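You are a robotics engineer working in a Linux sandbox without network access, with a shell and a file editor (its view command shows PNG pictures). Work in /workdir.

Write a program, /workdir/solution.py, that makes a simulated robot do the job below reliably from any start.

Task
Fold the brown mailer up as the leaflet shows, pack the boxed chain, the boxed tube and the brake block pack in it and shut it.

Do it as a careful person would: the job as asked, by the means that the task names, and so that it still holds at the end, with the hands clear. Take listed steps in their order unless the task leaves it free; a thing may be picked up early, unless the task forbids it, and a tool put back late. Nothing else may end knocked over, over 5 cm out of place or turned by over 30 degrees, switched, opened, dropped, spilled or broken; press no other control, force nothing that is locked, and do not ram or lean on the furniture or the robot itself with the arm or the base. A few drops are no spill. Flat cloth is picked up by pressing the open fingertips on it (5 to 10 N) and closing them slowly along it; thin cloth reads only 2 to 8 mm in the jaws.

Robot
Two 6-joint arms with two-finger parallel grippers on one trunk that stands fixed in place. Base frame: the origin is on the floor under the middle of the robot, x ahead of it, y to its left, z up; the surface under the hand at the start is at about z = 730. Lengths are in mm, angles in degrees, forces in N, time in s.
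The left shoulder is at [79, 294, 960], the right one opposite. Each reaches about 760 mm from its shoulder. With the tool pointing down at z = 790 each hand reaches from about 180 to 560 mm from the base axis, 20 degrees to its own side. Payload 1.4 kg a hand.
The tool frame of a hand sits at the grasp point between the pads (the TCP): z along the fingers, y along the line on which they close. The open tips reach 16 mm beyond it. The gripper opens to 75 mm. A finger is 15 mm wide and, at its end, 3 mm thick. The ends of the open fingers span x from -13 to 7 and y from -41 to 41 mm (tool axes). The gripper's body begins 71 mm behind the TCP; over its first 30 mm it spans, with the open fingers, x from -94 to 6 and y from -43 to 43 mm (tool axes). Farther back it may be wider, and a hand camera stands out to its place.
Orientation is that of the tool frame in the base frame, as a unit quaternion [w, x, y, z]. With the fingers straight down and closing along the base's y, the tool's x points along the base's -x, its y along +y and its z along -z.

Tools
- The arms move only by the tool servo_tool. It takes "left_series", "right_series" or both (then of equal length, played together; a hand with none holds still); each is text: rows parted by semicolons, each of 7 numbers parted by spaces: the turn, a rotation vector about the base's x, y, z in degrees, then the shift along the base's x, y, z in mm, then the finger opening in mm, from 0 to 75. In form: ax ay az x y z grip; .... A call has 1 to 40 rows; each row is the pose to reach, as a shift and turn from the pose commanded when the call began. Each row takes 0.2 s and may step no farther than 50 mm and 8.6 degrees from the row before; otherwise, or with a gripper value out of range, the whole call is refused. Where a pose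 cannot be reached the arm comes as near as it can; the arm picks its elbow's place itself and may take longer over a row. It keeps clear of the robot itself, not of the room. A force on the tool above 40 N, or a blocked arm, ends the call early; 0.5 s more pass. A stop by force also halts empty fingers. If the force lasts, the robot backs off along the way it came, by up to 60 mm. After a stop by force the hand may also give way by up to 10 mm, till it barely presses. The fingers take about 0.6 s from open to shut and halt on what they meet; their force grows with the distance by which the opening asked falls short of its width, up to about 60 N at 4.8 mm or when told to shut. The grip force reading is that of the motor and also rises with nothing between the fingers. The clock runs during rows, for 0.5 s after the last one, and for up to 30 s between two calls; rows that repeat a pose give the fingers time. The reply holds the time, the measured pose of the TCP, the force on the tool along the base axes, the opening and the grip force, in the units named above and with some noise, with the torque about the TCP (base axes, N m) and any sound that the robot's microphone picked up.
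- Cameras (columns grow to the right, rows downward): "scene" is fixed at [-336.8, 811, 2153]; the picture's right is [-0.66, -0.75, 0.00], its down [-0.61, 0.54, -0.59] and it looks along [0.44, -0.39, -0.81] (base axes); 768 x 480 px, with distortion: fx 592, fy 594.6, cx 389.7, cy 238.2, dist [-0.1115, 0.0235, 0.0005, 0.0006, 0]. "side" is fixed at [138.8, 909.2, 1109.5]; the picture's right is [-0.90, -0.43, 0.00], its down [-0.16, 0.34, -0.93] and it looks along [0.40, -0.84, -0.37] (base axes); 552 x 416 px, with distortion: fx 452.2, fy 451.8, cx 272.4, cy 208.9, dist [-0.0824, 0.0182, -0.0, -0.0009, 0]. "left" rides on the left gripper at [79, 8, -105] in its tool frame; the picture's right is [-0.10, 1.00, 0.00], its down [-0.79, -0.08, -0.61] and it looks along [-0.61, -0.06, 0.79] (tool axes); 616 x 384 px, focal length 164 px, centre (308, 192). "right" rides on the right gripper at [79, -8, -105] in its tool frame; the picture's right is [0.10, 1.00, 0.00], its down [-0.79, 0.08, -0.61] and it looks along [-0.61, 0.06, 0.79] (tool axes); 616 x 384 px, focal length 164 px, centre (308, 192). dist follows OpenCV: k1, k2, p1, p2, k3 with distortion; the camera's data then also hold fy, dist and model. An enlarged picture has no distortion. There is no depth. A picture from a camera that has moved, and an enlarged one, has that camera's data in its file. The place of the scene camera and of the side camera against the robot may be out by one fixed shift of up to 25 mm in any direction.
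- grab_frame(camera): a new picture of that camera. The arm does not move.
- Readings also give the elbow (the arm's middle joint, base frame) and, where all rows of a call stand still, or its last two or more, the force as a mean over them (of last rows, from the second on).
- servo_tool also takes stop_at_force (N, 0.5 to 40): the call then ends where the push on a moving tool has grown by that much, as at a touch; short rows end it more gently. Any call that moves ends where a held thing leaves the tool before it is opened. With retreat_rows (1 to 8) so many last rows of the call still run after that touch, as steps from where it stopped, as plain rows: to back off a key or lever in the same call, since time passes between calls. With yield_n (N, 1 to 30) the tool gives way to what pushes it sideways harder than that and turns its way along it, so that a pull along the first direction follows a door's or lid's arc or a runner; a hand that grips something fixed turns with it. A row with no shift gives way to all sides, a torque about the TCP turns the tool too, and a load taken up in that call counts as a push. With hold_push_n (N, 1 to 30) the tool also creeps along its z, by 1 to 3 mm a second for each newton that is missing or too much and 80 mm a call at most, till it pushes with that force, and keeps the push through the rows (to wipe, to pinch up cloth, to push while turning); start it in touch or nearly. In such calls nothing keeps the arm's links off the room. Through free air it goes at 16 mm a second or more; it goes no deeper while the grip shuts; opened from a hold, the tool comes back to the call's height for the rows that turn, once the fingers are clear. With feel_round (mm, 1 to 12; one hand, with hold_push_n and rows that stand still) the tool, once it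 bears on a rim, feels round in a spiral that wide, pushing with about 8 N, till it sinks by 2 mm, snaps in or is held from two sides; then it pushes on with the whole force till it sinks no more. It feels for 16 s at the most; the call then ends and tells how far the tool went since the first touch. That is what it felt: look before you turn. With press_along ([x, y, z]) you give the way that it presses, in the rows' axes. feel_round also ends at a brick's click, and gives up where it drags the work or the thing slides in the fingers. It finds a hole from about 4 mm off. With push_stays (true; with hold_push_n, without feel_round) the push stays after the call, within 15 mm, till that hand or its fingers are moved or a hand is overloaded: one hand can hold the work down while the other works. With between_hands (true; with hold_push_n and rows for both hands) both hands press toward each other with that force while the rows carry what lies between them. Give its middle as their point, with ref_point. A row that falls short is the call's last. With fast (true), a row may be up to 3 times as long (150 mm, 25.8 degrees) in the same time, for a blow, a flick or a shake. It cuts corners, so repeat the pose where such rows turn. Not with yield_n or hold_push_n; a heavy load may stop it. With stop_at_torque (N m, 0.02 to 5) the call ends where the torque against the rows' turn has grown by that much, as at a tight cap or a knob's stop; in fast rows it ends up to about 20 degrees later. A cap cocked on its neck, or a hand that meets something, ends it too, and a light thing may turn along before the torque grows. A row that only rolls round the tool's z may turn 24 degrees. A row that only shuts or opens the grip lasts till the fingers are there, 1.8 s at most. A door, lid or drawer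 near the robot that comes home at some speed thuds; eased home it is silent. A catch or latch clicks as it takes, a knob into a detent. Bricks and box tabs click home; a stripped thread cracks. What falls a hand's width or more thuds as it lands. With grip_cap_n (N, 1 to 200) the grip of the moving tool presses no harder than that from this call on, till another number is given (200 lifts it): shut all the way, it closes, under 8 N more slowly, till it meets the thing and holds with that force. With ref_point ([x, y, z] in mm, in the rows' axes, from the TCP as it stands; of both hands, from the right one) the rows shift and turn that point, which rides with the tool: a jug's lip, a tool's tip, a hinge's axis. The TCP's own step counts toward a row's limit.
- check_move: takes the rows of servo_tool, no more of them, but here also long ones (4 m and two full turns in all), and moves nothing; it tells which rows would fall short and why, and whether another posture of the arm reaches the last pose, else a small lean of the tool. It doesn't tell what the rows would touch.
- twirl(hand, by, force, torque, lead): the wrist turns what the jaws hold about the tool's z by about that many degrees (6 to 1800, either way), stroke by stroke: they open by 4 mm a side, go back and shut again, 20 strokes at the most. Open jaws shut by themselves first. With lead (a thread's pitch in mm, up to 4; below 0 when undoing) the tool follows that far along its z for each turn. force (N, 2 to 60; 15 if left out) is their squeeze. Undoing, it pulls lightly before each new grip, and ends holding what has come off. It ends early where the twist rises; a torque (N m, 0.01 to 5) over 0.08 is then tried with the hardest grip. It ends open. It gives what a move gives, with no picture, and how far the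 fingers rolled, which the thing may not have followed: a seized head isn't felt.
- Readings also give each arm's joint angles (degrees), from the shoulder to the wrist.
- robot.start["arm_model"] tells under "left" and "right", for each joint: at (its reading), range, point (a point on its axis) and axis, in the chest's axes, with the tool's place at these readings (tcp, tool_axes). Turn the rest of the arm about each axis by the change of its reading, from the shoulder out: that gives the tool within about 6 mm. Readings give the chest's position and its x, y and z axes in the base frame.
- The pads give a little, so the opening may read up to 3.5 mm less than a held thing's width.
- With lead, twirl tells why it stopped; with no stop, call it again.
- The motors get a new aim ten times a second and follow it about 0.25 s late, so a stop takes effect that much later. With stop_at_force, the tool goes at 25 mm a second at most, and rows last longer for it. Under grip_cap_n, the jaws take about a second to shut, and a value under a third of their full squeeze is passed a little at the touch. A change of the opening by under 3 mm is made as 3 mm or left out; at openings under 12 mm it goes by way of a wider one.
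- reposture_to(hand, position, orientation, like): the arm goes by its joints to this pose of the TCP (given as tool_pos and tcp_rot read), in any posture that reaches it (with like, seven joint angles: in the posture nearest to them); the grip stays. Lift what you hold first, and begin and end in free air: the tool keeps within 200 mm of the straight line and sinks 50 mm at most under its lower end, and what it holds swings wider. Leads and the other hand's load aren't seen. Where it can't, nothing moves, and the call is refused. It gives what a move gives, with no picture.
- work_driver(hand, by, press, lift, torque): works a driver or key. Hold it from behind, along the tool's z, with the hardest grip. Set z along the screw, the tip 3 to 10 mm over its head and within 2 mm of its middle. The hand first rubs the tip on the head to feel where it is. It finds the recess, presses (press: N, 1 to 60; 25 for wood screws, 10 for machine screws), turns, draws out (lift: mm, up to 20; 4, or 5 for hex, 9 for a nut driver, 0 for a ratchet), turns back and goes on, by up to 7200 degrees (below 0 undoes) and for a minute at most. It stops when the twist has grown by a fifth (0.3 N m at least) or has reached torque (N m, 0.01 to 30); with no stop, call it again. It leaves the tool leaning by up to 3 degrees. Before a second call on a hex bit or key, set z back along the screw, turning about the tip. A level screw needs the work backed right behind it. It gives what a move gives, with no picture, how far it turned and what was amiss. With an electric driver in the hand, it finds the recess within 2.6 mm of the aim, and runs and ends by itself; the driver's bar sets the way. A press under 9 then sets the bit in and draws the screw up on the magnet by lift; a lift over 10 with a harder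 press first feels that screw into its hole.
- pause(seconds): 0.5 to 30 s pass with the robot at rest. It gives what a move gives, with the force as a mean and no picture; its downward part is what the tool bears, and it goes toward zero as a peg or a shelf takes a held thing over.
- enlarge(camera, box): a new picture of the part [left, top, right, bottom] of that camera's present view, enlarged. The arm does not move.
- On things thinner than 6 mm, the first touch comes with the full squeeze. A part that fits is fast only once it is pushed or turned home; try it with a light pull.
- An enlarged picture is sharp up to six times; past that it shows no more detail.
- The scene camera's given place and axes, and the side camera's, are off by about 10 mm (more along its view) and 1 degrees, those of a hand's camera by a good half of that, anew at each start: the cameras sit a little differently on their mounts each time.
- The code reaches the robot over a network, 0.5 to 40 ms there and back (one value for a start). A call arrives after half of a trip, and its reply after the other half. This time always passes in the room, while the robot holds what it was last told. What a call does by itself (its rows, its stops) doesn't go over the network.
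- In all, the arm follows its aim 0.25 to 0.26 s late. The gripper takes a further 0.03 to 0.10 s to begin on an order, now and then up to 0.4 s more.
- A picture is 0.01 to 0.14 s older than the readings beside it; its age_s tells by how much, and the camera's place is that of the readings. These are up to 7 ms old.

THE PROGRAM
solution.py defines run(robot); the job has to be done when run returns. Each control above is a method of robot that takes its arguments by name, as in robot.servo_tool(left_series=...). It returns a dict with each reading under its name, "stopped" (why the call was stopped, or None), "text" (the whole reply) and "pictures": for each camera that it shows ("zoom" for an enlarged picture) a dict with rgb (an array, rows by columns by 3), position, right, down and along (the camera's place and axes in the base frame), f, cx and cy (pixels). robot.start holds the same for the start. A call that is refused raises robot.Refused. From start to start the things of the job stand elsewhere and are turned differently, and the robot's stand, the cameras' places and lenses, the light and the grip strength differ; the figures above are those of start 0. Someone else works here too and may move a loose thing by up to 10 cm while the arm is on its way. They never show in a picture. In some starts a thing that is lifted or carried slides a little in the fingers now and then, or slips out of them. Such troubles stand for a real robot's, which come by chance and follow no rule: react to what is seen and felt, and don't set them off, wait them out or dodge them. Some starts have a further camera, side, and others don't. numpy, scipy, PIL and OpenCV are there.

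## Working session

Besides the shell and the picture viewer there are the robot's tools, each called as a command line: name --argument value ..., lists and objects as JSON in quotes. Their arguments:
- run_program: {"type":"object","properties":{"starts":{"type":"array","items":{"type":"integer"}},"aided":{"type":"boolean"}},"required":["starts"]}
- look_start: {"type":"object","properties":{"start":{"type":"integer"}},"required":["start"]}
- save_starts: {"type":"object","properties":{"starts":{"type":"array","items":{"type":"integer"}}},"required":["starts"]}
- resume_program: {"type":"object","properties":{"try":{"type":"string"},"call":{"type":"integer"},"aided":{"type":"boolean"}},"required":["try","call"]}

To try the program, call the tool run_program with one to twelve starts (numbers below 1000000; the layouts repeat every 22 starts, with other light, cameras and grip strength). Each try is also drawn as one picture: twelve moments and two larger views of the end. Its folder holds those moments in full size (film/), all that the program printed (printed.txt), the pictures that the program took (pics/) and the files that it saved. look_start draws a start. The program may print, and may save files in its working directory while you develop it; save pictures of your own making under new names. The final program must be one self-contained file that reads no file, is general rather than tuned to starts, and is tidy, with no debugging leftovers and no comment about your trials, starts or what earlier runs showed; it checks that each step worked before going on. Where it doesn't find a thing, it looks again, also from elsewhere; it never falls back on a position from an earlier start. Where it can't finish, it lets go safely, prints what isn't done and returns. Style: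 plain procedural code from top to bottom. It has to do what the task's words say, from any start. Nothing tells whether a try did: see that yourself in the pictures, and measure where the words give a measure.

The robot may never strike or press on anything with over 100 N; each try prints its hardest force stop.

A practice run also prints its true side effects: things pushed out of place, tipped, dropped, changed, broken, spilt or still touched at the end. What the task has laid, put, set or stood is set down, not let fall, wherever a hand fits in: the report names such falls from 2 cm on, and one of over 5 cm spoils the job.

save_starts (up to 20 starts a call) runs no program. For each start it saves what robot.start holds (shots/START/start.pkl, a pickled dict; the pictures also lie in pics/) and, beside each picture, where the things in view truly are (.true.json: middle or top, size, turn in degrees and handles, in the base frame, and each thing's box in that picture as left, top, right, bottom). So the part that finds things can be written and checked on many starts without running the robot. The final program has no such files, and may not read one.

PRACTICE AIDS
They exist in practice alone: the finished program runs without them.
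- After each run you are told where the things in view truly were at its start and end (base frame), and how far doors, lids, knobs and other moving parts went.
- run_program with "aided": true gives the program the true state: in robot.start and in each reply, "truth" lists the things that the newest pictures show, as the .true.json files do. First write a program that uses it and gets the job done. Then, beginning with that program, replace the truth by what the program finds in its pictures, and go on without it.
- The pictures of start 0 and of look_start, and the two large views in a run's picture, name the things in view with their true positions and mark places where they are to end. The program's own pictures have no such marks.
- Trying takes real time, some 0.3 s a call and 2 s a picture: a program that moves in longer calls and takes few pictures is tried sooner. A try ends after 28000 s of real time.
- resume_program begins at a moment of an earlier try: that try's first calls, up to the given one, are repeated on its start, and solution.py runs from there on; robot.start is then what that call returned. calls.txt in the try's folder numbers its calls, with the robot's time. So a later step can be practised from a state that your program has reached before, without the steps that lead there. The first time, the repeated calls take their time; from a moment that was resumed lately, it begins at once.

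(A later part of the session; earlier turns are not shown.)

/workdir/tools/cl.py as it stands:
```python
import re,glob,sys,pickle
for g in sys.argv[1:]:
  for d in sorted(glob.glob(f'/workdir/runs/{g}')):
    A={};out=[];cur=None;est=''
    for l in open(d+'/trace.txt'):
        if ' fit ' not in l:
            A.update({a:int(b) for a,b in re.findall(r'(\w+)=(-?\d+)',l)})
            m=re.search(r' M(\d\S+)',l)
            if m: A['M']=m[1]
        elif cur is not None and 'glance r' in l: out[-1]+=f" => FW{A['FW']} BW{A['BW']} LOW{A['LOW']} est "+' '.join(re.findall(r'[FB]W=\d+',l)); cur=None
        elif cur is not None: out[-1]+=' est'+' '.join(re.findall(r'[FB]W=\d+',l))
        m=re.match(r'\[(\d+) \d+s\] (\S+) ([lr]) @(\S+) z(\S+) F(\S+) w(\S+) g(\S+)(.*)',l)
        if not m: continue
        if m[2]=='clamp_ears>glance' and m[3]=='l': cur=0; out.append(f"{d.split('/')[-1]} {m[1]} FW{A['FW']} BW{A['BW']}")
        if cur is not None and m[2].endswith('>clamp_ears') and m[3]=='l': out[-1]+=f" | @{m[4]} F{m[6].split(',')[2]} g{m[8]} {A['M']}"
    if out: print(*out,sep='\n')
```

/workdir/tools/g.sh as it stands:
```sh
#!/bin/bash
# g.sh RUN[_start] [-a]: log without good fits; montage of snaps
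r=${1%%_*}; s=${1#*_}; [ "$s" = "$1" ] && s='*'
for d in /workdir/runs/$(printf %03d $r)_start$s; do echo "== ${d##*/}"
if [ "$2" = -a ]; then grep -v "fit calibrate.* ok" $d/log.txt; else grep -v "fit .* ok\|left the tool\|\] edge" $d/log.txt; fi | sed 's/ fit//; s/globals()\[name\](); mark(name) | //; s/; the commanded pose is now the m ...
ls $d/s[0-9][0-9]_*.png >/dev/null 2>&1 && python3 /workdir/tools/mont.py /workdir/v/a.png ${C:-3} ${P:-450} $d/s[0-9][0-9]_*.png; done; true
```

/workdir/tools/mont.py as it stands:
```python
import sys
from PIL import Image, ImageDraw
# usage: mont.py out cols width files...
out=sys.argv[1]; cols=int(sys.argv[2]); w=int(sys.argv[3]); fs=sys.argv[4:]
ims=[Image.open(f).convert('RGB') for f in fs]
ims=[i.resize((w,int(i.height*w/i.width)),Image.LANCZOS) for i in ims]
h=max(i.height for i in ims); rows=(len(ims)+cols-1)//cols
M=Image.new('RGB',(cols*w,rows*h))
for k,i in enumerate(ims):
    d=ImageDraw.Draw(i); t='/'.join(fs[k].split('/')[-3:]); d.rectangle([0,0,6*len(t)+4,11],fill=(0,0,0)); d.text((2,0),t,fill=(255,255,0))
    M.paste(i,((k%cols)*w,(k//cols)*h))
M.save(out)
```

```bash
cd /workdir; cat src/f_crease.py
```

```text
# ---------------------------------------------------------------- creasing the blank with the left hand
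KEPT = 0.6  # the share of a fold that the card keeps when it has been held for some seconds


def crease_frame(name, s):
    """On a crease, s from the blank's middle line: y leads out along the flat flap, z out of its parent."""
    parent, point, way, _ = PANELS[name]
    return panel_frames()[parent] @ frame(point + s * np.abs(way[[1, 0, 2]]), np.column_stack([np.cross(way, UP), way, UP]))


def flap_length(name):
    _, point, way, outline = PANELS[name]
    return ((outline - point[:2]) @ way[:2]).max()


def across(C, flip, y, z, lean, shift=0.0):
    """Jaws across a crease, leaning outward; their middle lies shift outward of the point y, z."""
    return C @ frame([0, y, z], turn([1, 0, 0], -lean)) @ frame([0, shift, 0], axes(-UP, [flip, 0, 0]))


def faces(C, flip, angle, reach, tilt=0.0):
    """Holding a flap by its faces, at this reach from its crease."""
    return across(C, flip, reach * cos(angle), reach * sin(angle), 90 - angle) @ frame(0, turn([0, 1, 0], tilt))


def under_edge(C, flip, lean):
    """The way on which a leaning hand gets its outer finger under the edge of a flap and brings that upright."""
    return [across(C, flip, 60 + k * sin(lean), 3 + k * cos(lean), lean, -18) for k in (45, 0)] + [faces(C, flip, 98, 40)]


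def stance(name, poses):
    """A place on a crease, over the table, and a side for the camera, from which the hand best reaches the poses."""
    creases = [crease_frame(name, s) for s in ((45, -45, 72, -72, 26, -26) if name == "front wall" else (84,))]
    creases = [C for C in creases if C[0, 3] > S["edge"] + 10] or [max(creases, key=lambda C: C[0, 3])]
    return roomiest(LEFT, [(C, flip) for C in creases for flip in (1, -1)], lambda choice: poses(*choice), 10)


def widest_lean(name, most):
    """How far the hand can lean out to get under a flap."""
    for lean in range(most, 0, -2):
        if motors(LEFT, under_edge(*stance(name, lambda *at: under_edge(*at, lean)), lean))[1].min() > 4:
            return lean
    return 0


def shut_on_card(hand):
    move(hand, [], grip=0, grip_cap_n=200, rest=1)
    need(1 < S[hand]["width"] < 12, "the fingers missed the card")
    holds(hand)


def take(hand, T, opening=30, back=45):
    travel(hand, drawn_back(hand, T, back), 110, opening)
    place(hand, [T])
    shut_on_card(hand)


def release(hand, opening=30, back=45):
    holds_nothing(hand)
    move(hand, [pose(hand)], rest=1)
    move(hand, [], grip=opening, grip_cap_n=200, rest=1)
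    move(hand, [drawn_back(hand, aim(hand), back)])


def press_inner(T, flip, width, force):
    return pushing(LEFT, T, -force * UP, [0, flip * width / 2, 0])


def pinch(name, force, attempt):
    """Lift a flat flap: one finger presses beside its crease, and the other rolls its edge up."""
    C, flip = stance(name, lambda *at: [across(*at, -10, 1, lean, 37.5) for lean in (4, -10, -20, -30, -40)])
    angle, length = fold(name), flap_length(name)
    level, span = ((3, 70), (2.2, 69), (3.6, 71.5), (1.5, 70), (2.7, 72))[attempt]
    inside = min(span - length * cos(angle) - 12 * sin(angle), 14)
    leans = [a for a in np.linspace(0, -32, 9) if a > -10 or motors(LEFT, across(C, flip, -inside, 1, a, 32))[1] > 9]

    def press(leans, rise, **options):
        """Roll the hand about its inner fingertip; tells how much higher to aim for the force to be right."""
        width = S[LEFT]["width"]
        poses = [press_inner(across(C, flip, -inside, rise, lean, width / 2), flip, width, force) for lean in leans]
        move(LEFT, poses, speed=65, **options)
        return rise + np.clip((S[LEFT]["force"][2] - force - 2) / 5, -1.5, 2.5)

    T = across(C, flip, -inside, 1, level, 37.5)
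    travel(LEFT, frame((25 + length * sin(angle)) * UP + 6 * C[:3, 1]) @ T, 100, 75)
    place(LEFT, [frame(7 * UP + 6 * C[:3, 1]) @ T, frame(5 * UP) @ T])
    move(LEFT, [frame(-4 * UP) @ T], speed=40, rest=1)
    rise = press([level], 1 + np.clip((S[LEFT]["force"][2] - 16) / 6, 0, 5), rest=1)
    move(LEFT, [], rest=2, grip=length * cos(angle) - 8, grip_cap_n=11)
    if S[LEFT]["width"] > length * cos(angle) - 2.5:
        for part in np.array_split(leans, 3):
            rise = press(part, rise)
        wait(6)
    T = frame(6 * UP) @ pose(LEFT) @ frame([0, flip * (S[LEFT]["width"] - 77) / 2, 0])
    move(LEFT, [T, across(C, flip, -12, 40, -10, 37.5)], grip=75, grip_cap_n=200)
    expect(name, KEPT * (angle + 32), 8)


def grab(name, C, flip, lean):
    """Get the outer finger under a raised flap and take it by its faces; tells how far from the crease."""
    angle, length = fold(name), flap_length(name)
    edge = length * vec(cos(angle), sin(angle)) + 2.5 * vec(sin(angle), -cos(angle))
    up = vec(sin(lean), cos(lean))
    depth = min(22, (apply(C, [0, *edge])[2] - TABLE - 3.5) / cos(lean))
    under = edge - depth * up
    opening = max(abs(depth * cos(lean + angle) / sin(lean + angle)) + 12, 22)
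    far, near, there = (across(C, flip, *(under + [out, 0] + back * up), lean, -opening / 2)
                        for out, back in ((7, 42), (7, 3), (1, 1)))
    travel(LEFT, far, 100, opening)
    place(LEFT, [near, there], speed=100)
    move(LEFT, [], grip=0, grip_cap_n=14, rest=1)
    held, start = across(C, flip, *((length - depth) * up), lean), aim(LEFT)
    for k, squeeze in ((0.5, 14), (0.9, 25), (1, 55)):
        move(LEFT, [between(start, held, k)], speed=30, grip_cap_n=squeeze)
    shut_on_card(LEFT)
    return length - depth


def bend(name, lean, top, seconds=8):
    """Take a flap by its faces and hold it folded over."""
    C, flip = stance(name, lambda *at: under_edge(*at, lean) + [faces(*at, a, 40) for a in range(100, top, 4)])
    while top > 80 and motors(LEFT, faces(C, flip, top, 40))[1] < 3:
        top -= 2
    reach = grab(name, C, flip, lean)
    move(LEFT, [faces(C, flip, a, reach) for a in np.linspace(90 - lean, top, 10)], rest=1)
    wait(seconds)
    move(LEFT, [faces(C, flip, a, reach) for a in np.linspace(top, KEPT * top + 3, 6)], rest=1)
    release(LEFT)
    expect(name, KEPT * top, 8)


def overfold(name, angle, lean=22):
    """Squeeze a raised flap over toward a finger that holds its parent down."""
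    inside = flap_length(name) - 7
    C, flip = stance(name, lambda *at: [across(*at, -inside, 1, -a, 37.5) for a in (3, lean)])

    def jaws(k, width):
        return across(C, flip, -inside, 1.0, -3 - (lean - 3) * k, width / 2)

    def pressed(k, width):
        return press_inner(jaws(k, width), flip, width, 15), width

    out = frame(12 * C[:3, 1])
    travel(LEFT, frame(70 * UP) @ out @ jaws(0, 75), 100, 75)
    place(LEFT, [frame(8 * UP) @ out @ jaws(0, 75), frame(4 * UP) @ jaws(0, 75)], speed=100)
    last = (inside * sin(angle) + HALF_CARD * (1 + cos(angle))) / sin(angle - lean)
    squeeze = [pressed(1, w) for w in np.linspace(75, last, 12)]
    play(LEFT, [(frame(-z * UP) @ jaws(0, 75), 75) for z in (0, 1.5, 3)] + [pressed(0, 75)] * 2
         + [pressed(k, 75) for k in np.linspace(0, 1, 9)] + squeeze[:1] + squeeze + squeeze[-1:])
    wait(12)
    away = ((0, 0, 1), (0, 4, 1), (5, 12, 0.8), (10, 35, 0.6), (10, 70, 0.4))
    play(LEFT, squeeze[::-2] + squeeze[:1] + [(frame(z * UP + y * C[:3, 1]) @ jaws(k, 75), 75) for y, z, k in away])
    expect(name, KEPT * (angle - 4), 8)


def ear_grip(name, angle, flip):
    """Holding an ear of the raised front wall from its top edge."""
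    C = crease_frame(name, -100)
    return C @ frame(0, turn([1, 0, 0], angle)) @ frame([0, 38, 0], axes([-np.sign(C[2, 0]), 0, 0], [0, flip, 0]))


def turn_ear(name, top):
    angles = np.linspace(fold(name), top, 14)
    flip = roomiest(LEFT, (1, -1), lambda f: [ear_grip(name, a, f) for a in angles])
    take(LEFT, ear_grip(name, angles[0], flip))
    move(LEFT, [ear_grip(name, a, flip) for a in angles], rest=1)
    wait(12)
    move(LEFT, [ear_grip(name, a, flip) for a in np.linspace(top, KEPT * top + 3, 6)], rest=1)
    release(LEFT)
    expect(name, KEPT * (top - 6), 8)


def footprint():
    """Points along the edges of the mailer's panels."""
    return line_points(S["x"], LINE_ENDS).reshape(-1, 3)


def by_front_wall(angle, tilt, s, flip):
    """The way to the front wall, and the hold on it that sets it at this angle."""
    C = crease_frame("front wall", s)
    held = faces(C, flip, angle, 38, tilt)
    first = frame(faces(C, flip, fold("front wall"), 50)[:3, 3] - faces(C, flip, angle, 50)[:3, 3]) @ held
    return [first @ frame([0, 0, -45]), first, held]


def carry(goal, lift, opening):
    """Take the mailer by its front wall to a place (x, y, turn), keeping it off the things on the table."""
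    middle = frame([0, 60, 0])
    here, there = box_frame() @ middle, on_table(*goal) @ middle
    points = footprint()

    def shifts(detour):
        return [frame([-detour * min(2 * sin(180 * k), 1), 0, 0]) @ between(here, there, k) @ inv(here)
                for k in np.linspace(0, 1, 13)]

    def poses(choice):
        *approach, held = by_front_wall(*choice)
        return approach + [shift @ held for shift in way]

    def space(way, beyond):
        swept = np.vstack([apply(shift, points) for shift in way[1:-1]])
        return free_space(np.vstack([swept[swept[:, 0] > beyond], here[:3, 3]]))

    way = max((shifts(detour) for detour in (0, 25, 50, 75, 100)), key=lambda way: min(space(way, 630), 20))
    lift = 55 if lift and space(way, 0) < 10 else lift
    path = in_reach(LEFT, poses(roomiest(LEFT, product((fold("front wall"), 90), (0, -20, 20), (30, -30), (1, -1)), poses)))
    need(len(path) > 3, "the front wall is out of reach")
    take(LEFT, path[1], opening)
    move(LEFT, [frame(lift * UP) @ T for T in path[2:]], speed=90)
    place(LEFT, path[-1:], speed=90)
    expect_moved(way[len(path) - 3], [8, 8, 3])
    release(LEFT, opening)


def tip_over(side, angle):
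    """Tip the blank by its front wall, so that the table bends the flaps on that side."""
    s = -1 if side == LEFT else 1
    pivot = box_frame() @ frame([s * 98.3, 0, HALF_CARD])

    def poses(flip):
        *approach, held = by_front_wall(88, -20 * s * flip, 0, flip)
        return approach + [pivot @ frame(0, turn([0, s, 0], a)) @ inv(pivot) @ held for a in np.linspace(0, angle, 12)]

    _, first, *path = poses(roomiest(LEFT, (1, -1), poses))
    path = in_reach(LEFT, [first] + path)
    take(LEFT, first)
    move(LEFT, path, rest=1)
    wait(8)
    move(LEFT, path[::-1], rest=1)
    release(LEFT)
    for part, share in ((" outer wall", 0.52), (" back ear", 0.4)):
        expect(side + part, max(fold(side + part), share * angle), 8)
    for name in (side + " wall top", side + " inner wall", side + " lid wing", "back wall", "lid"):
        expect(name, None, 4)


def lies_at(goal, slack):
    """Whether the mailer lies within this slack of a place (mm, and half as many degrees)."""
    miss = S["x"][PART["box"]] - goal
    return np.hypot(*miss[:2]) < slack and abs((miss[2] + 180) % 360 - 180) < slack / 2


def ease(place, poses):
    """With the mailer at a place, the least room for the hands in their poses at it, and for itself on the table."""
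    shift, points = on_table(*place) @ inv(box_frame()), footprint()
    rooms = [motors(hand, shift @ np.array(poses[hand]))[1].min() for hand in poses]
    return min(*rooms, free_space(apply(shift, points[points[:, 2] < TABLE + 48])), place[0] - S["edge"] - 45)


def best_place(near, poses):
    """The place round about here that leaves the most room, also if the mailer ends up a little off it."""
    steps = np.arange(-4, 5)
    places = near + np.array(list(product(steps, steps, steps))) * [8, 10, 3]
    room = np.reshape([ease(place, poses) for place in places], (9, 9, 9))
    return places[np.argmax(minimum_filter(room, 3, mode="constant", cval=-99) + 2 * room)]


def bring_to(goal, slack, tries=3):
    """Carry the mailer to a place unless it lies there; once it is a box, it slides."""
    boxed = fold("back wall") > 45
    for _ in range(tries):
        if lies_at(goal, slack):
            return
        went_well(LEFT, lambda: carry(goal, *((0, 18) if boxed else (8, 30))))
        expect("front wall", None, 3)
        look(LEFT, FROM_FRONT if boxed else FROM_ABOVE)


def make_room(near, poses):
    """Bring the mailer to where the hands have room for their poses at it, unless they have that where it lies."""
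    for slack in (8, 6, 4):
        best = best_place(near, poses())
        if ease(S["x"][PART["box"]], poses()) < min(ease(best, poses()) - 5, 7):
            bring_to(best, slack, 1)


def push_out(way):
    """Slide the flat blank away from the robot, with the fingertips on its base."""
    T = frame(apply(box_frame(), [0, 35, 3]), turn([0, 1, 0], -8) @ DOWN)
    travel(LEFT, frame(30 * UP) @ T, 100, 40)
    place(LEFT, [frame(3 * UP) @ T])
    move(LEFT, [pushing(LEFT, frame([x, 0, 0]) @ T, vec(push, 0, -14)) for x, push in ((0, 0), (0, 6), (way, 6))], speed=50, rest=2)
    move(LEFT, [frame(z * UP) @ pose(LEFT) for z in (0, 40)])
    expect_moved(frame([0.7 * way, 0, 0]), [15, 8, 3])


def work_fold(name, least, step, home=None, tries=4, views=FROM_ABOVE):
    """Repeat a step, with the mailer at home and a look after each, till a fold rests at this angle or more."""
    slack = 20
    for attempt in range(tries):
        before = fold(name)
        if before >= least:
            break
        if home is not None:
            bring_to(home, slack, 2)
        slack = 24 if went_well(LEFT, lambda: step(attempt)) else 8
        look(LEFT, views, {name: (max(before - 30, -1), 112)})
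    return fold(name) >= least


def raise_flap(name, force, most, attempt):
    """Pinch a flap up till a finger fits under its edge, and from then on bend it."""
    lean = widest_lean(name, most)
    if fold(name) < min(52 - lean + attempt, 36):
        pinch(name, force, attempt % 5)
    else:
        bend(name, lean, 117)


def raise_back_ear(name, attempt):
    if fold(name) < 58:
        raise_flap(name, 16, 30, attempt)
    else:
        overfold(name, 157 if fold(name) < 76 else 162)


def creasing_place():
    places = [vec(max(S["edge"] + 48, x), 300, -90) for x in (360, 355, 350, 345)]
    return max(places, key=lambda place: min(ease(place, {}), 10))


def crease_front():
    look(LEFT)
    for _ in range(4):
        if widest_lean("front wall", 38) < 20 and box_frame()[0, 3] < 385 and free_space(footprint() + [30, 0, 0]) > 5:
            went_well(LEFT, lambda: push_out(30))
            look(LEFT)
    wall = "front wall"
    need(work_fold(wall, 45, lambda attempt: raise_flap(wall, 25, 38, attempt), None, 12, AT_FRONT_EDGE + FROM_ABOVE),
         "the front wall does not come up")
    home = creasing_place()
    work_fold(wall, 75, lambda attempt: bend(wall, 10, 135, 16), home, 3)
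    need(fold(wall) > 66, "the front wall does not stay up")
    for side in HANDS:
        ear = side + " front ear"
        work_fold(ear, 83, lambda attempt: turn_ear(ear, min(155 + 4 * attempt, 163)), home)
        need(fold(ear) > 72, f"the {ear} springs back")


def crease_sides():
    home = creasing_place()
    for side in HANDS:
        need(work_fold(side + " outer wall", 18, lambda attempt: tip_over(side, 65), home), f"the {side} side does not come up")
    for side in HANDS:
        ear = side + " back ear"
        work_fold(ear, 83, lambda attempt: raise_back_ear(ear, attempt), home - [0, 0, 3 * SIGN[side]], 8)
        need(fold(ear) > 72, f"the {ear} springs back")
```

```bash
cd /workdir; for s in 20 61 21; do W=200 tools/g.sh 91_$s | grep -v "MARK\|spot\|NOTE stopped" | tail -12; done; tools/cl.py '091_*'
```

```text
== 091_start20
[355 687s] FAIL roll_side(RIGHT) | need(S["clicks"] > clicks, f"the {side} tabs do not click in") | raise RuntimeError(what) | RuntimeError: the right tabs do not click in
[355 687s] real time 1031
== 091_start61
[279 609s] STOPPED wrap_side>keep stopped in row 1 (left hand): the force on the tool passed its limit at 40 N (the readings are from after the stop)
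[316 668s] FAIL roll_side(RIGHT) | need(S["clicks"] > clicks, f"the {side} tabs do not click in") | raise RuntimeError(what) | RuntimeError: the right tabs do not click in
[316 668s] real time 959
[83 125s] PRINT setback: the left hand does not reach [227. 211. 724.]
[92 138s] PRINT setback: the left hand does not reach [231. 209. 725.]
[101 152s] PRINT setback: the left hand does not reach [230. 210. 725.]
[110 165s] PRINT setback: the left hand does not reach [228. 211. 724.]
[119 178s] PRINT setback: the left hand does not reach [229. 210. 725.]
[128 192s] PRINT setback: the left hand does not reach [228. 211. 724.]
[137 205s] PRINT setback: the left hand does not reach [231. 209. 724.]
[146 218s] PRINT setback: the left hand does not reach [230. 210. 724.]
[155 231s] PRINT setback: the left hand does not reach [228. 211. 725.]
[164 244s] PRINT setback: the left hand does not reach [229. 210. 725.]
[169 251s] FAIL need(work_fold(wall, 45, lambda attempt: raise_flap(wall, 25, 38, attempt), None, 12, AT_FRONT_EDGE + FROM_ABOVE), | "the front wall does not come up") | raise RuntimeError(what) | Run
[169 251s] real time 232bash: tools/cl.py: Permission denied
```

```bash
cd /workdir; cat src/i_lid.py; cat tools/ld.py
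```

```text
# ---------------------------------------------------------------- shutting the lid with the left hand
SHUTTING_PLACE = vec(426, 145, -113)


def lid_frame(angle):
    """On the lid's hinge: z leads along the lid, y out of its top."""
    return box_frame() @ frame([0, 59, 62.5], turn([1, 0, 0], angle))


def by_wing(s, angle, tilt):
    """Holding a wing of the upright lid by its faces, from above and outside."""
    wing = lid_frame(0) @ frame([s * 87.4, 0, 71], turn(UP, -s * angle))
    return wing @ frame([s * 38, 0, 0], axes([-s * sin(tilt), 0, -cos(tilt)], [s, 0, 0]))


def tuck_frame(angle, lid=0.0, u=0.0):
    return lid_frame(lid) @ frame([u, 0, 114.3], turn([1, 0, 0], angle))


def by_tuck(angle):
    """Holding the upright lid's tuck flap by its faces."""
    return tuck_frame(angle) @ frame([0, 0, 32], axes(-UP, [1, 0, 0]))


def one_finger(point, lean, width, force):
    """A row with the front fingertip at a point, exerting a force; with a width below 0, the rear one."""
    T = frame(point, over(0, 0, 0, lean, 0, 90)[:3, :3]) @ frame([0, -width / 2, 0])
    return pushing(LEFT, T, force, [0, width / 2, 0]), abs(width)


def astride_tuck(lid, angle, reach, lean, spare, force):
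    """One fingertip on the tuck flap, pushing toward the lid's hinge, and the other behind the lid."""
    point = apply(tuck_frame(angle, lid, 25), [0, HALF_CARD, reach])
    width = min((reach * sin(lid + angle) + HALF_CARD * (1 - cos(angle))) / cos(lean) + spare, 75)
    return one_finger(point, lean, width, force * unit(apply(lid_frame(0), [25, 0, 0]) - point))


def on_lid(angle, back, lean, width, force):
    """The rear fingertip on the lid, this far behind its front edge."""
    lid = lid_frame(angle)
    return one_finger(apply(lid, [15, HALF_CARD, 114.3 - back]), lean, -width, -force * lid[:3, 1])


def go_through(row, stages, steps, **options):
    rows = [row(*stage) for a, b in zip(stages, stages[1:]) for stage in [*np.linspace(a, b, steps + 1)[1:], b, b]]
    play(LEFT, rows, **options)


def turn_wing(side, top):
    name, s = side + " lid wing", SIGN[side]
    angles = np.linspace(max(fold(name), 28), top, 16)
    tilt = next((t for t in range(68, 48, -4) if motors(LEFT, [by_wing(s, a, t) @ frame([0, 0, -25]) for a in angles])[1].min() > 4), 48)
    path = in_reach(LEFT, [by_wing(s, a, tilt) for a in angles])
    need(path, "the wing is out of reach")
    take(LEFT, path[0], 56 if fold(name) < 50 else 34, 34)
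    move(LEFT, path, speed=50, rest=2)
    wait(12)
    move(LEFT, [by_wing(s, a, tilt) for a in np.linspace(angles[len(path) - 1], 93, 6)], rest=1)
    release(LEFT, 20, 40)
    pivot = lid_frame(0) @ frame([s * 87.4, 0, 0])
    expect_moved(pivot @ frame(0, turn(UP, -s * 7)) @ inv(pivot), [6, 6, 4])
    expect(name, KEPT * (top - 10), 8)
    expect("lid", None, 4)


def turn_tuck():
    T = by_tuck(max(fold("tuck flap"), 12))
    travel(LEFT, T @ frame([0, -10, -34]), 110, 50)
    place(LEFT, [T @ frame([0, -8, 0])])
    move(LEFT, [T], grip=20, rest=1)
    shut_on_card(LEFT)
    move(LEFT, in_reach(LEFT, [by_tuck(a) for a in np.linspace(max(fold("tuck flap"), 12), 84, 25)]), speed=50, rest=2)
    wait(10)
    move(LEFT, [by_tuck(a) for a in (64, 56, 47)], rest=1)
    release(LEFT, 24, 40)
    expect("tuck flap", 44, 6)
    expect("lid", None, 4)


def squeeze_tuck(top):
    """Fold the tuck flap right over; the lid nods at first, or the fingertip would slip."""
    lid, now = fold("lid"), min(fold("tuck flap"), 72)
    nod = np.interp(now, [42, 70], [15, 0])
    stages = [(lid, now - 8, 44, 10, 20, 0), (lid + nod, now + 19, 44, 10, 20, 1.5), (lid + nod / 2, now + 38, 44, 8, 14, 3),
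              (0, 115, 43, 6, 6, 4), (0, top, 42, 4, 2, 4)]
    T, width = astride_tuck(*stages[0])
    travel(LEFT, frame(20 * UP) @ T, 200, width)
    place(LEFT, [T])
    go_through(astride_tuck, stages, 8)
    wait(12)
    go_through(astride_tuck, [stages[-1], (0, 115, 42, 6, 8, 2), (0, 55, 42, 8, 20, 0)], 5)
    expect("tuck flap", KEPT * top, 6)
    expect("lid", None, 8)


def press_lid():
    """Press the lid home, and hold it there till its crease has set."""
    for _ in range(7):
        if S[LEFT]["force"][2] < 12:
            move(LEFT, [frame(-2.5 * UP) @ aim(LEFT)], rest=2)
    wait(20)
    move(LEFT, [frame(z * UP) @ pose(LEFT) for z in (0, 60)], speed=50, grip_cap_n=200)
    expect("lid", 88, 6)
    expect("tuck flap", 90, 4)


def bend_lid():
    stages = [(-4, 12, 2, 75, 0), (20, 14, 12, 75, 1.5), (45, 16, 20, 75, 2), (66, 18, 20, 75, 2)]
    travel(LEFT, on_lid(-5, -10, 2, 75, 0)[0], 200, 75)
    go_through(on_lid, stages[:1] + stages, 8, grip_cap_n=10)
    wait(8)
    go_through(on_lid, [stages[-1], (33, 16, 20, 75, 0)], 4)
    move(LEFT, [frame(80 * UP) @ aim(LEFT)], grip_cap_n=200)
    expect("lid", 36, 6)
    expect("tuck flap", None, 4)


def tuck_in():
    """Lower the lid with one finger, while the other steers the tuck flap in behind the front wall."""
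    now = min(fold("lid"), 48)
    stages = [(now - 4, 33, 10, 75, 0), (now, 34, 10, 75, 1), (50, 35, 19, 75, 3), (50, 35, 19, 40, 3), (60, 35, 29, 40, 3),
              (69, 35, 38, 40, 3), (71, 35, 24, 46, 3), (73, 35, 15, 62, 3), (80, 35, 5, 70, 3), (90, 35, 5, 70, 5)]
    if fold("lid") > 69:
        stages = [(64, 35, 5, 70, 0)] + stages[-2:]
    travel(LEFT, on_lid(stages[0][0] - 3, 0, 10, 75, 0)[0], 160, 75)
    place(LEFT, [on_lid(*stages[0])[0]])
    go_through(on_lid, stages, 6, grip_cap_n=10)
    press_lid()


def crease_lid():
    look(LEFT, FROM_FRONT)
    for side in HANDS:
        wing, home = side + " lid wing", SHUTTING_PLACE - [0, 0, 3 * SIGN[side]]
        bring_to(home, 16)
        work_fold(wing, 87, lambda attempt: turn_wing(side, min(160 + 2 * attempt, 164)), home, 4, FROM_FRONT)
        need(fold(wing) > 80, f"the {wing} springs back")
    for least, step in ((34, lambda attempt: turn_tuck()), (73, lambda attempt: squeeze_tuck(136 + 5 * attempt))):
        need(work_fold("tuck flap", least, step, SHUTTING_PLACE, 4, AT_LID + FROM_FRONT), "the tuck flap springs back")


def cartons_show(picture):
    places = [over_table(picture, patch) for name in CARTONS for patch in patches(picture, name)]
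    return any(np.linalg.norm(place - box_frame()[:2, 3]) < 110 for place in places)


def shut_lid():
    for _ in range(8):
        pressed = fold("lid") > 20
        went_well(LEFT, tuck_in if pressed else bend_lid)
        picture = look(LEFT, FROM_FRONT, {"lid": (-3, 95 if pressed else 60)})
        if cartons_show(picture):
            scan_fold(picture, "lid", -3, 66)
        elif fold("lid") > 87:
            return
    raise RuntimeError("the lid does not stay shut")
import pickle,glob,sys,re
for a in sys.argv[1:]:
    r,s=a.split('_'); d=f'/workdir/runs/{int(r):03d}_start{s}'; C=pickle.load(open(d+'/calls.pkl','rb')); print('==',a)
    L=[m for l in open(d+'/trace.txt') if (m:=re.match(r'\[(\d+) \d+s\] (\S+) ([lr]) (@\S+ z\S+ F\S+ w\S+)',l))]
    base=int(re.findall(r'^\[(\d+)',open(d+'/trace.txt').read(),re.M)[-1])-len(C)
    for m in L:
        if re.search(sys.argv[0] and __import__('os').environ.get('K','tuck_in'),m[2]) and 'travel' not in m[2] and 'place' not in m[2]:
            T={t['name'].replace('brown mailer ',''):t for t in C[int(m[1])-base-1][2].get('truth',[])}
            print(m[1],m[4],*[f"{''.join(w[0] for w in k.split()).upper()}={T[k]['now']}" for k in ('lid','tuck flap','back wall','front wall','left lid wing','right lid wing') if k in T])
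```

```bash
cd /workdir; python3 tools/cl.py '091_*'; K='tuck_in|press_lid|bend_lid' python3 tools/ld.py 91_47 91_56 91_51 91_52| cut -c1-150 | awk 'NR<200' | awk '/^==/{n=0} {n++; if(n<26) print}'
```

```text
091_start20 236 FW78 BW74 estBW=86 | @-94,5,20 F2 g13 422,137,-65 | @-94,7,9 F12 g10 422,138,-66 | @-94,7,9 F11 g53 422,138,-66 => FW85 BW90 LOW32 est FW=86 BW=90
091_start20 258 FW76 BW90 estFW=76 BW=83 | @-94,4,22 F1 g13 422,139,-66 | @-94,7,8 F14 g11 423,140,-67 | @-94,6,8 F15 g53 423,140,-67 => FW83 BW90 LOW28 est FW=84 BW=90
091_start20 280 FW77 BW90 estFW=77 BW=81 | @-93,5,26 F3 g8 420,140,-68 | @-94,6,9 F22 g10 421,141,-68 | @-95,6,9 F21 g10 421,141,-68 => FW78 BW89 LOW28 est BW=90
091_start20 302 FW76 BW89 estFW=76 BW=80 | @-95,2,25 F2 g13 420,141,-69 | @-88,2,7 F18 g8 422,140,-68 | @-89,2,8 F13 g53 422,140,-68 => FW84 BW83 LOW28 est FW=85 BW=84
091_start45 296 FW75 BW70 estBW=86 | @-94,6,23 F3 g14 417,126,-67 | @-94,8,13 F13 g11 418,127,-69 | @-94,8,12 F19 g57 418,127,-69 => FW78 BW90 LOW27 est FW=79 BW=90
091_start45 318 FW74 BW90 estFW=74 BW=84 | @-94,3,23 F0 g12 415,127,-69 | @-94,5,12 F10 g10 417,127,-69 | @-94,4,11 F12 g57 417,127,-69 => FW83 BW86 LOW27 est FW=84 BW=86
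091_start47 289 FW79 BW71 estBW=85 | @-95,3,18 F0 g14 450,124,-67 | @-93,8,5 F14 g12 451,125,-68 | @-94,8,5 F18 g57 451,125,-68 => FW90 BW87 LOW29 est FW=90 BW=88
091_start49 235 FW76 BW69 estBW=83 | @-95,4,21 F2 g13 417,124,-65 | @-95,8,9 F13 g8 417,125,-66 | @-95,8,9 F16 g52 417,125,-66 => FW78 BW84 LOW30 est FW=79
091_start49 257 FW73 BW84 estFW=73 BW=89 | @-94,4,23 F-1 g13 420,126,-68 | @-95,6,9 F20 g10 421,127,-69 | @-95,6,9 F18 g52 421,127,-69 => FW74 BW89 LOW26 est BW=91
091_start49 279 FW73 BW89 estBW=85 | @-92,-1,22 F0 g13 421,129,-70 | @-95,4,8 F13 g10 421,129,-69 | @-94,3,8 F14 g52 421,129,-69 => FW88 BW87 LOW25 est FW=89 BW=87
091_start50 249 FW78 BW68 estBW=85 | @-94,3,19 F4 g14 399,119,-69 | @-95,7,9 F10 g9 399,120,-70 | @-94,7,9 F7 g55 399,120,-70 => FW87 BW87 LOW30 est FW=88 BW=87
091_start51 262 FW78 BW63 estBW=80 | @-94,5,19 F1 g12 445,115,-68 | @-93,6,7 F20 g10 445,116,-68 | @-94,6,8 F15 g58 445,116,-68 => FW83 BW81 LOW31 est FW=84
091_start51 284 FW75 BW81 estFW=76 BW=88 | @-95,4,22 F0 g12 448,117,-69 | @-94,6,7 F16 g11 448,117,-70 | @-94,6,7 F17 g58 448,117,-70 => FW81 BW92 LOW28 est FW=82 BW=93
091_start51 306 FW75 BW92 estFW=75 BW=86 | @-93,5,26 F4 g14 446,118,-70 | @-94,7,10 F16 g8 447,119,-71 | @-94,7,10 F17 g58 447,119,-71 => FW76 BW89 LOW28 est FW=77 BW=89
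091_start51 328 FW74 BW89 estFW=75 BW=84 | @-95,2,25 F2 g15 445,120,-72 | @-93,5,8 F11 g10 445,120,-72 | @-93,6,8 F8 g58 445,120,-72 => FW90 BW85 LOW28 est FW=90 BW=85
091_start52 297 FW75 BW74 estBW=85 | @-94,5,25 F0 g14 439,157,-60 | @-94,8,7 F14 g10 439,158,-61 | @-94,8,7 F12 g58 439,158,-61 => FW82 BW87 LOW30 est FW=83 BW=87
091_start52 319 FW74 BW87 estFW=75 | @-94,3,25 F2 g14 439,158,-61 | @-94,10,9 F12 g11 442,160,-62 | @-94,9,9 F13 g58 442,160,-62 => FW86 BW91 LOW30 est FW=86 BW=92
091_start52 341 FW75 BW91 estFW=75 BW=84 | @-94,4,28 F0 g9 438,161,-62 | @-93,9,8 F16 g9 441,163,-63 | @-93,9,8 F15 g58 441,163,-63 => FW79 BW90 LOW28 est FW=79 BW=90
091_start52 363 FW72 BW90 estFW=73 BW=83 | @-94,2,28 F4 g10 438,164,-64 | @-81,6,19 F12 g10 440,164,-63
091_start52 373 FW75 BW90 est | @-93,1,29 F0 g14 441,163,-63 | @-94,6,7 F16 g9 442,163,-64 | @-95,6,7 F20 g58 442,163,-64 => FW87 BW84 LOW28 est FW=87 BW=84
091_start56 289 FW76 BW68 estBW=86 | @-93,6,23 F0 g13 426,137,-63 | @-94,9,10 F12 g8 427,138,-64 | @-95,9,10 F12 g53 427,138,-64 => FW76 BW88 LOW30 est BW=89
091_start56 311 FW74 BW88 estFW=75 BW=85 | @-95,3,23 F0 g14 426,139,-64 | @-95,7,9 F13 g11 426,139,-65 | @-95,7,9 F12 g53 426,139,-65 => FW87 BW87 LOW27 est FW=87 BW=87
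091_start61 262 FW78 BW70 estBW=86 | @-95,4,20 F1 g12 440,171,-63 | @-95,7,8 F14 g10 440,171,-64 | @-95,7,8 F16 g60 440,171,-64 => FW87 BW87 LOW30 est FW=88
091_start62 274 FW78 BW74 estBW=87 | @-95,4,17 F0 g12 408,163,-68 | @-94,7,8 F13 g13 409,164,-68 | @-94,6,8 F16 g60 409,164,-68 => FW85 BW88 LOW29 est FW=86
091_start63 258 FW79 BW74 estBW=86 | @-97,3,18 F2 g14 412,111,-71 | @-94,7,7 F10 g8 414,112,-72 | @-94,7,7 F11 g51 414,112,-72 => FW87 BW88 LOW31 est FW=88 BW=88
== 91_47
534 @15,-65,87 z0,18 F3,-6,2 w74.5 L=64.7 TF=82.1 FW=90.0 LLW=94.2 RLW=91.1
535 @15,-65,87 z0,18 F3,-5,3 w74.5 L=64.7 TF=82.1 FW=90.0 LLW=94.2 RLW=91.1
536 @14,-27,131 z0,20 F0,-6,0 w74.5 L=36.9 TF=82.3 BW=91.0 FW=90.0 LLW=94.2 RLW=91.1
537 @13,-23,210 z0,20 F-1,0,-3 w74.5 L=36.8 TF=82.2 BW=91.0 FW=90.0 LLW=94.2 RLW=91.1
543 @16,-38,71 z0,35 F0,-1,7 w39.5 L=74.5 TF=109.9 BW=91.2 FW=90.7 LLW=94.2 RLW=91.1
544 @14,-53,59 z0,4 F0,0,5 w68.9 L=88.6 TF=91.0 BW=91.3 FW=89.1 LLW=94.2 RLW=91.1
545 @14,-53,55 z0,4 F-1,3,6 w68.9 L=91.1 TF=88.5 BW=91.3 FW=89.1 LLW=94.2 RLW=91.1
546 @13,-54,55 z0,4 F0,0,9 w68.9 L=91.1 TF=88.5 BW=91.3 FW=89.1 LLW=94.2 RLW=91.1
547 @14,-53,54 z0,4 F1,-4,13 w68.6 L=91.1 TF=88.5 BW=91.2 FW=89.2 LLW=94.2 RLW=91.1
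548 @14,-53,54 z0,4 F0,-2,14 w68.6 L=91.4 TF=88.2 BW=91.0 FW=89.4 LLW=94.2 RLW=91.1
549 @13,-50,110 z0,4 F0,1,-3 w68.6 L=82.9 TF=95.9 BW=90.9 FW=89.4 LLW=94.2 RLW=91.1
555 @15,-61,57 z0,2 F-1,2,4 w70.6 L=91.4 TF=88.2 FW=89.4 LLW=94.2 RLW=91.1
556 @15,-61,56 z0,2 F-1,2,8 w70.6 L=91.4 TF=88.2 FW=89.4 LLW=94.2 RLW=91.1
557 @15,-61,56 z0,2 F0,-2,12 w70.3 L=91.5 TF=88.1 FW=89.4 LLW=94.2 RLW=91.1
558 @15,-61,55 z0,2 F0,-4,13 w70.6 L=91.5 TF=88.1 FW=89.4 LLW=94.2 RLW=91.1
559 @13,-60,111 z0,1 F-1,5,-1 w70.6 L=82.8 TF=95.9 FW=89.4 LLW=94.2 RLW=91.1
565 @13,-61,57 z0,2 F1,-6,2 w70.8 L=91.5 TF=88.1 FW=89.4 LLW=94.2 RLW=91.1
566 @14,-61,56 z0,3 F-1,2,9 w70.8 L=91.5 TF=88.1 FW=89.4 LLW=94.2 RLW=91.1
567 @15,-61,55 z0,3 F-2,0,14 w70.8 L=91.5 TF=88.1 FW=89.4 LLW=94.2 RLW=91.1
568 @15,-61,55 z0,3 F-1,0,14 w70.8 L=91.5 TF=88.1 FW=89.4 LLW=94.2 RLW=91.1
569 @14,-57,110 z1,2 F0,0,-3 w71.1 L=82.9 TF=95.9 FW=89.4 LLW=94.2 RLW=91.1
575 @14,-62,57 z0,2 F-1,2,5 w68.9 L=91.4 TF=88.1 FW=89.4 LLW=94.2 RLW=91.1
576 @15,-62,56 z0,3 F-2,3,9 w68.9 L=91.4 TF=88.1 FW=89.4 LLW=94.2 RLW=91.1
577 @15,-62,55 z0,3 F-2,0,15 w68.6 L=91.5 TF=88.1 FW=89.4 LLW=94.2 RLW=91.1
== 91_56
557 @15,-67,89 z0,19 F0,0,4 w74.9 L=64.8 TF=80.6 FW=89.4 LLW=89.9 RLW=88.4
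558 @15,-67,89 z0,19 F1,0,4 w74.9 L=64.8 TF=80.6 FW=89.4 LLW=89.9 RLW=88.4
559 @15,-28,133 z0,20 F1,-5,-2 w74.9 L=37.4 TF=80.7 BW=91.2 FW=89.4 LLW=89.9 RLW=88.4
560 @15,-24,212 z0,21 F-2,1,-3 w74.9 L=35.9 TF=79.4 BW=91.1 FW=89.4 LLW=89.9 RLW=88.4
566 @15,-44,72 z1,35 F2,-5,6 w39.8 L=76.6 TF=87.5 FW=91.3 LLW=89.9 RLW=88.7
567 @15,-57,63 z0,4 F-1,-5,13 w68.9 L=86.0 TF=56.3 FW=91.3 LLW=89.9 RLW=88.9
568 @15,-57,63 z0,4 F0,-5,12 w69.1 L=86.4 TF=51.4 FW=91.3 LLW=89.9 RLW=88.9
569 @15,-55,121 z0,4 F0,0,-4 w69.1 L=53.9 TF=65.3 FW=90.9 LLW=89.9 RLW=88.9
587 @15,-45,71 z0,34 F-1,-2,8 w40.1 L=77.2 TF=86.8 FW=91.3 LLW=89.9 RLW=88.9
588 @15,-59,64 z0,4 F0,-2,12 w68.4 L=85.9 TF=56.8 FW=91.3 LLW=89.9 RLW=88.9
589 @15,-59,63 z0,4 F0,-2,11 w68.4 L=86.3 TF=52.9 FW=91.3 LLW=89.9 RLW=88.9
590 @15,-58,122 z1,4 F0,2,-3 w68.4 L=53.9 TF=65.3 FW=90.9 LLW=89.9 RLW=88.9
602 @16,-44,70 z0,34 F1,-5,4 w39.8 L=77.6 TF=86.1 FW=91.3 LLW=89.9 RLW=88.9
603 @15,-59,63 z0,4 F0,-1,13 w68.9 L=86.1 TF=54.9 FW=91.3 LLW=89.9 RLW=88.9
604 @15,-59,63 z0,4 F-1,-2,12 w68.9 L=86.3 TF=52.0 FW=91.3 LLW=89.9 RLW=88.9
605 @14,-58,121 z0,4 F1,1,-4 w68.9 L=53.9 TF=65.3 FW=90.9 LLW=89.9 RLW=88.9
== 91_51
573 @15,-65,90 z0,20 F0,1,3 w75.0 L=61.1 TF=81.5 FW=89.5 LLW=91.9 RLW=88.8
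574 @15,-65,90 z0,20 F1,3,4 w75.0 L=61.2 TF=81.5 FW=89.5 LLW=91.9 RLW=88.8
575 @17,-28,135 z1,20 F2,-6,-1 w75.0 L=33.8 TF=82.0 BW=91.0 FW=89.5 LLW=91.9 RLW=88.8
576 @14,-26,211 z0,21 F0,1,-2 w75.0 L=32.8 TF=80.2 BW=91.0 FW=89.5 LLW=91.9 RLW=88.8
582 @17,-38,84 z0,29 F0,-1,1 w39.5 L=69.1 TF=105.3 BW=90.5 FW=91.0 LLW=91.9 RLW=88.8
583 @15,-57,60 z0,5 F0,-2,5 w69.2 L=88.3 TF=91.3 BW=91.3 FW=89.1 LLW=91.9 RLW=88.9
584 @16,-56,58 z0,5 F-1,0,5 w69.2 L=90.2 TF=89.4 BW=91.3 FW=89.1 LLW=91.9 RLW=89.0
585 @15,-57,56 z0,4 F0,-1,12 w69.2 L=91.1 TF=88.5 BW=91.2 FW=89.2 LLW=91.9 RLW=89.0
586 @15,-56,56 z0,5 F0,-2,12 w69.2 L=91.2 TF=88.4 BW=91.2 FW=89.2 LLW=91.9 RLW=89.0
587 @16,-56,114 z1,5 F0,1,-4 w69.2 L=91.0 TF=88.6 FW=89.2 LLW=91.9 RLW=89.0
== 91_52
667 @14,-32,107 z0,28 F1,3,10 w75.0 L=29.0 TF=83.1 BW=91.3 FW=89.4 LLW=88.2 RLW=83.3
668 @14,-56,93 z0,22 F2,-1,2 w75.0 L=51.4 TF=83.0 BW=91.3 FW=89.5 LLW=88.2 RLW=88.0
669 @16,-26,136 z0,20 F0,-6,-1 w74.8 L=26.8 TF=83.1 BW=91.1 FW=89.5 LLW=88.2 RLW=88.0
670 @15,-23,212 z0,21 F0,0,-2 w74.8 L=23.8 TF=79.1 BW=90.9 FW=89.5 LLW=88.2 RLW=88.0
676 @16,-31,80 z0,38 F0,1,1 w38.6 L=66.7 TF=126.6 BW=91.3 FW=89.5 LLW=88.4 RLW=88.4
677 @16,-56,61 z0,5 F1,-1,5 w69.2 L=87.9 TF=91.7 BW=91.3 FW=89.2 LLW=88.9 RLW=88.9
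678 @16,-56,57 z0,5 F0,2,5 w69.2 L=90.8 TF=88.9 BW=91.3 FW=89.1 LLW=89.0 RLW=89.0
679 @16,-56,57 z0,5 F0,-3,10 w69.1 L=91.1 TF=88.5 BW=91.3 FW=89.1 LLW=89.0 RLW=89.0
680 @16,-56,56 z0,5 F-1,-4,14 w69.0 L=91.2 TF=88.4 BW=91.2 FW=89.2 LLW=89.0 RLW=89.0
681 @16,-55,56 z0,5 F0,-5,14 w69.1 L=91.3 TF=88.3 BW=91.0 FW=89.4 LLW=89.0 RLW=89.0
682 @16,-56,113 z1,5 F-1,1,-3 w69.1 L=90.6 TF=89.0 BW=91.0 FW=89.4 LLW=89.0 RLW=89.0
```

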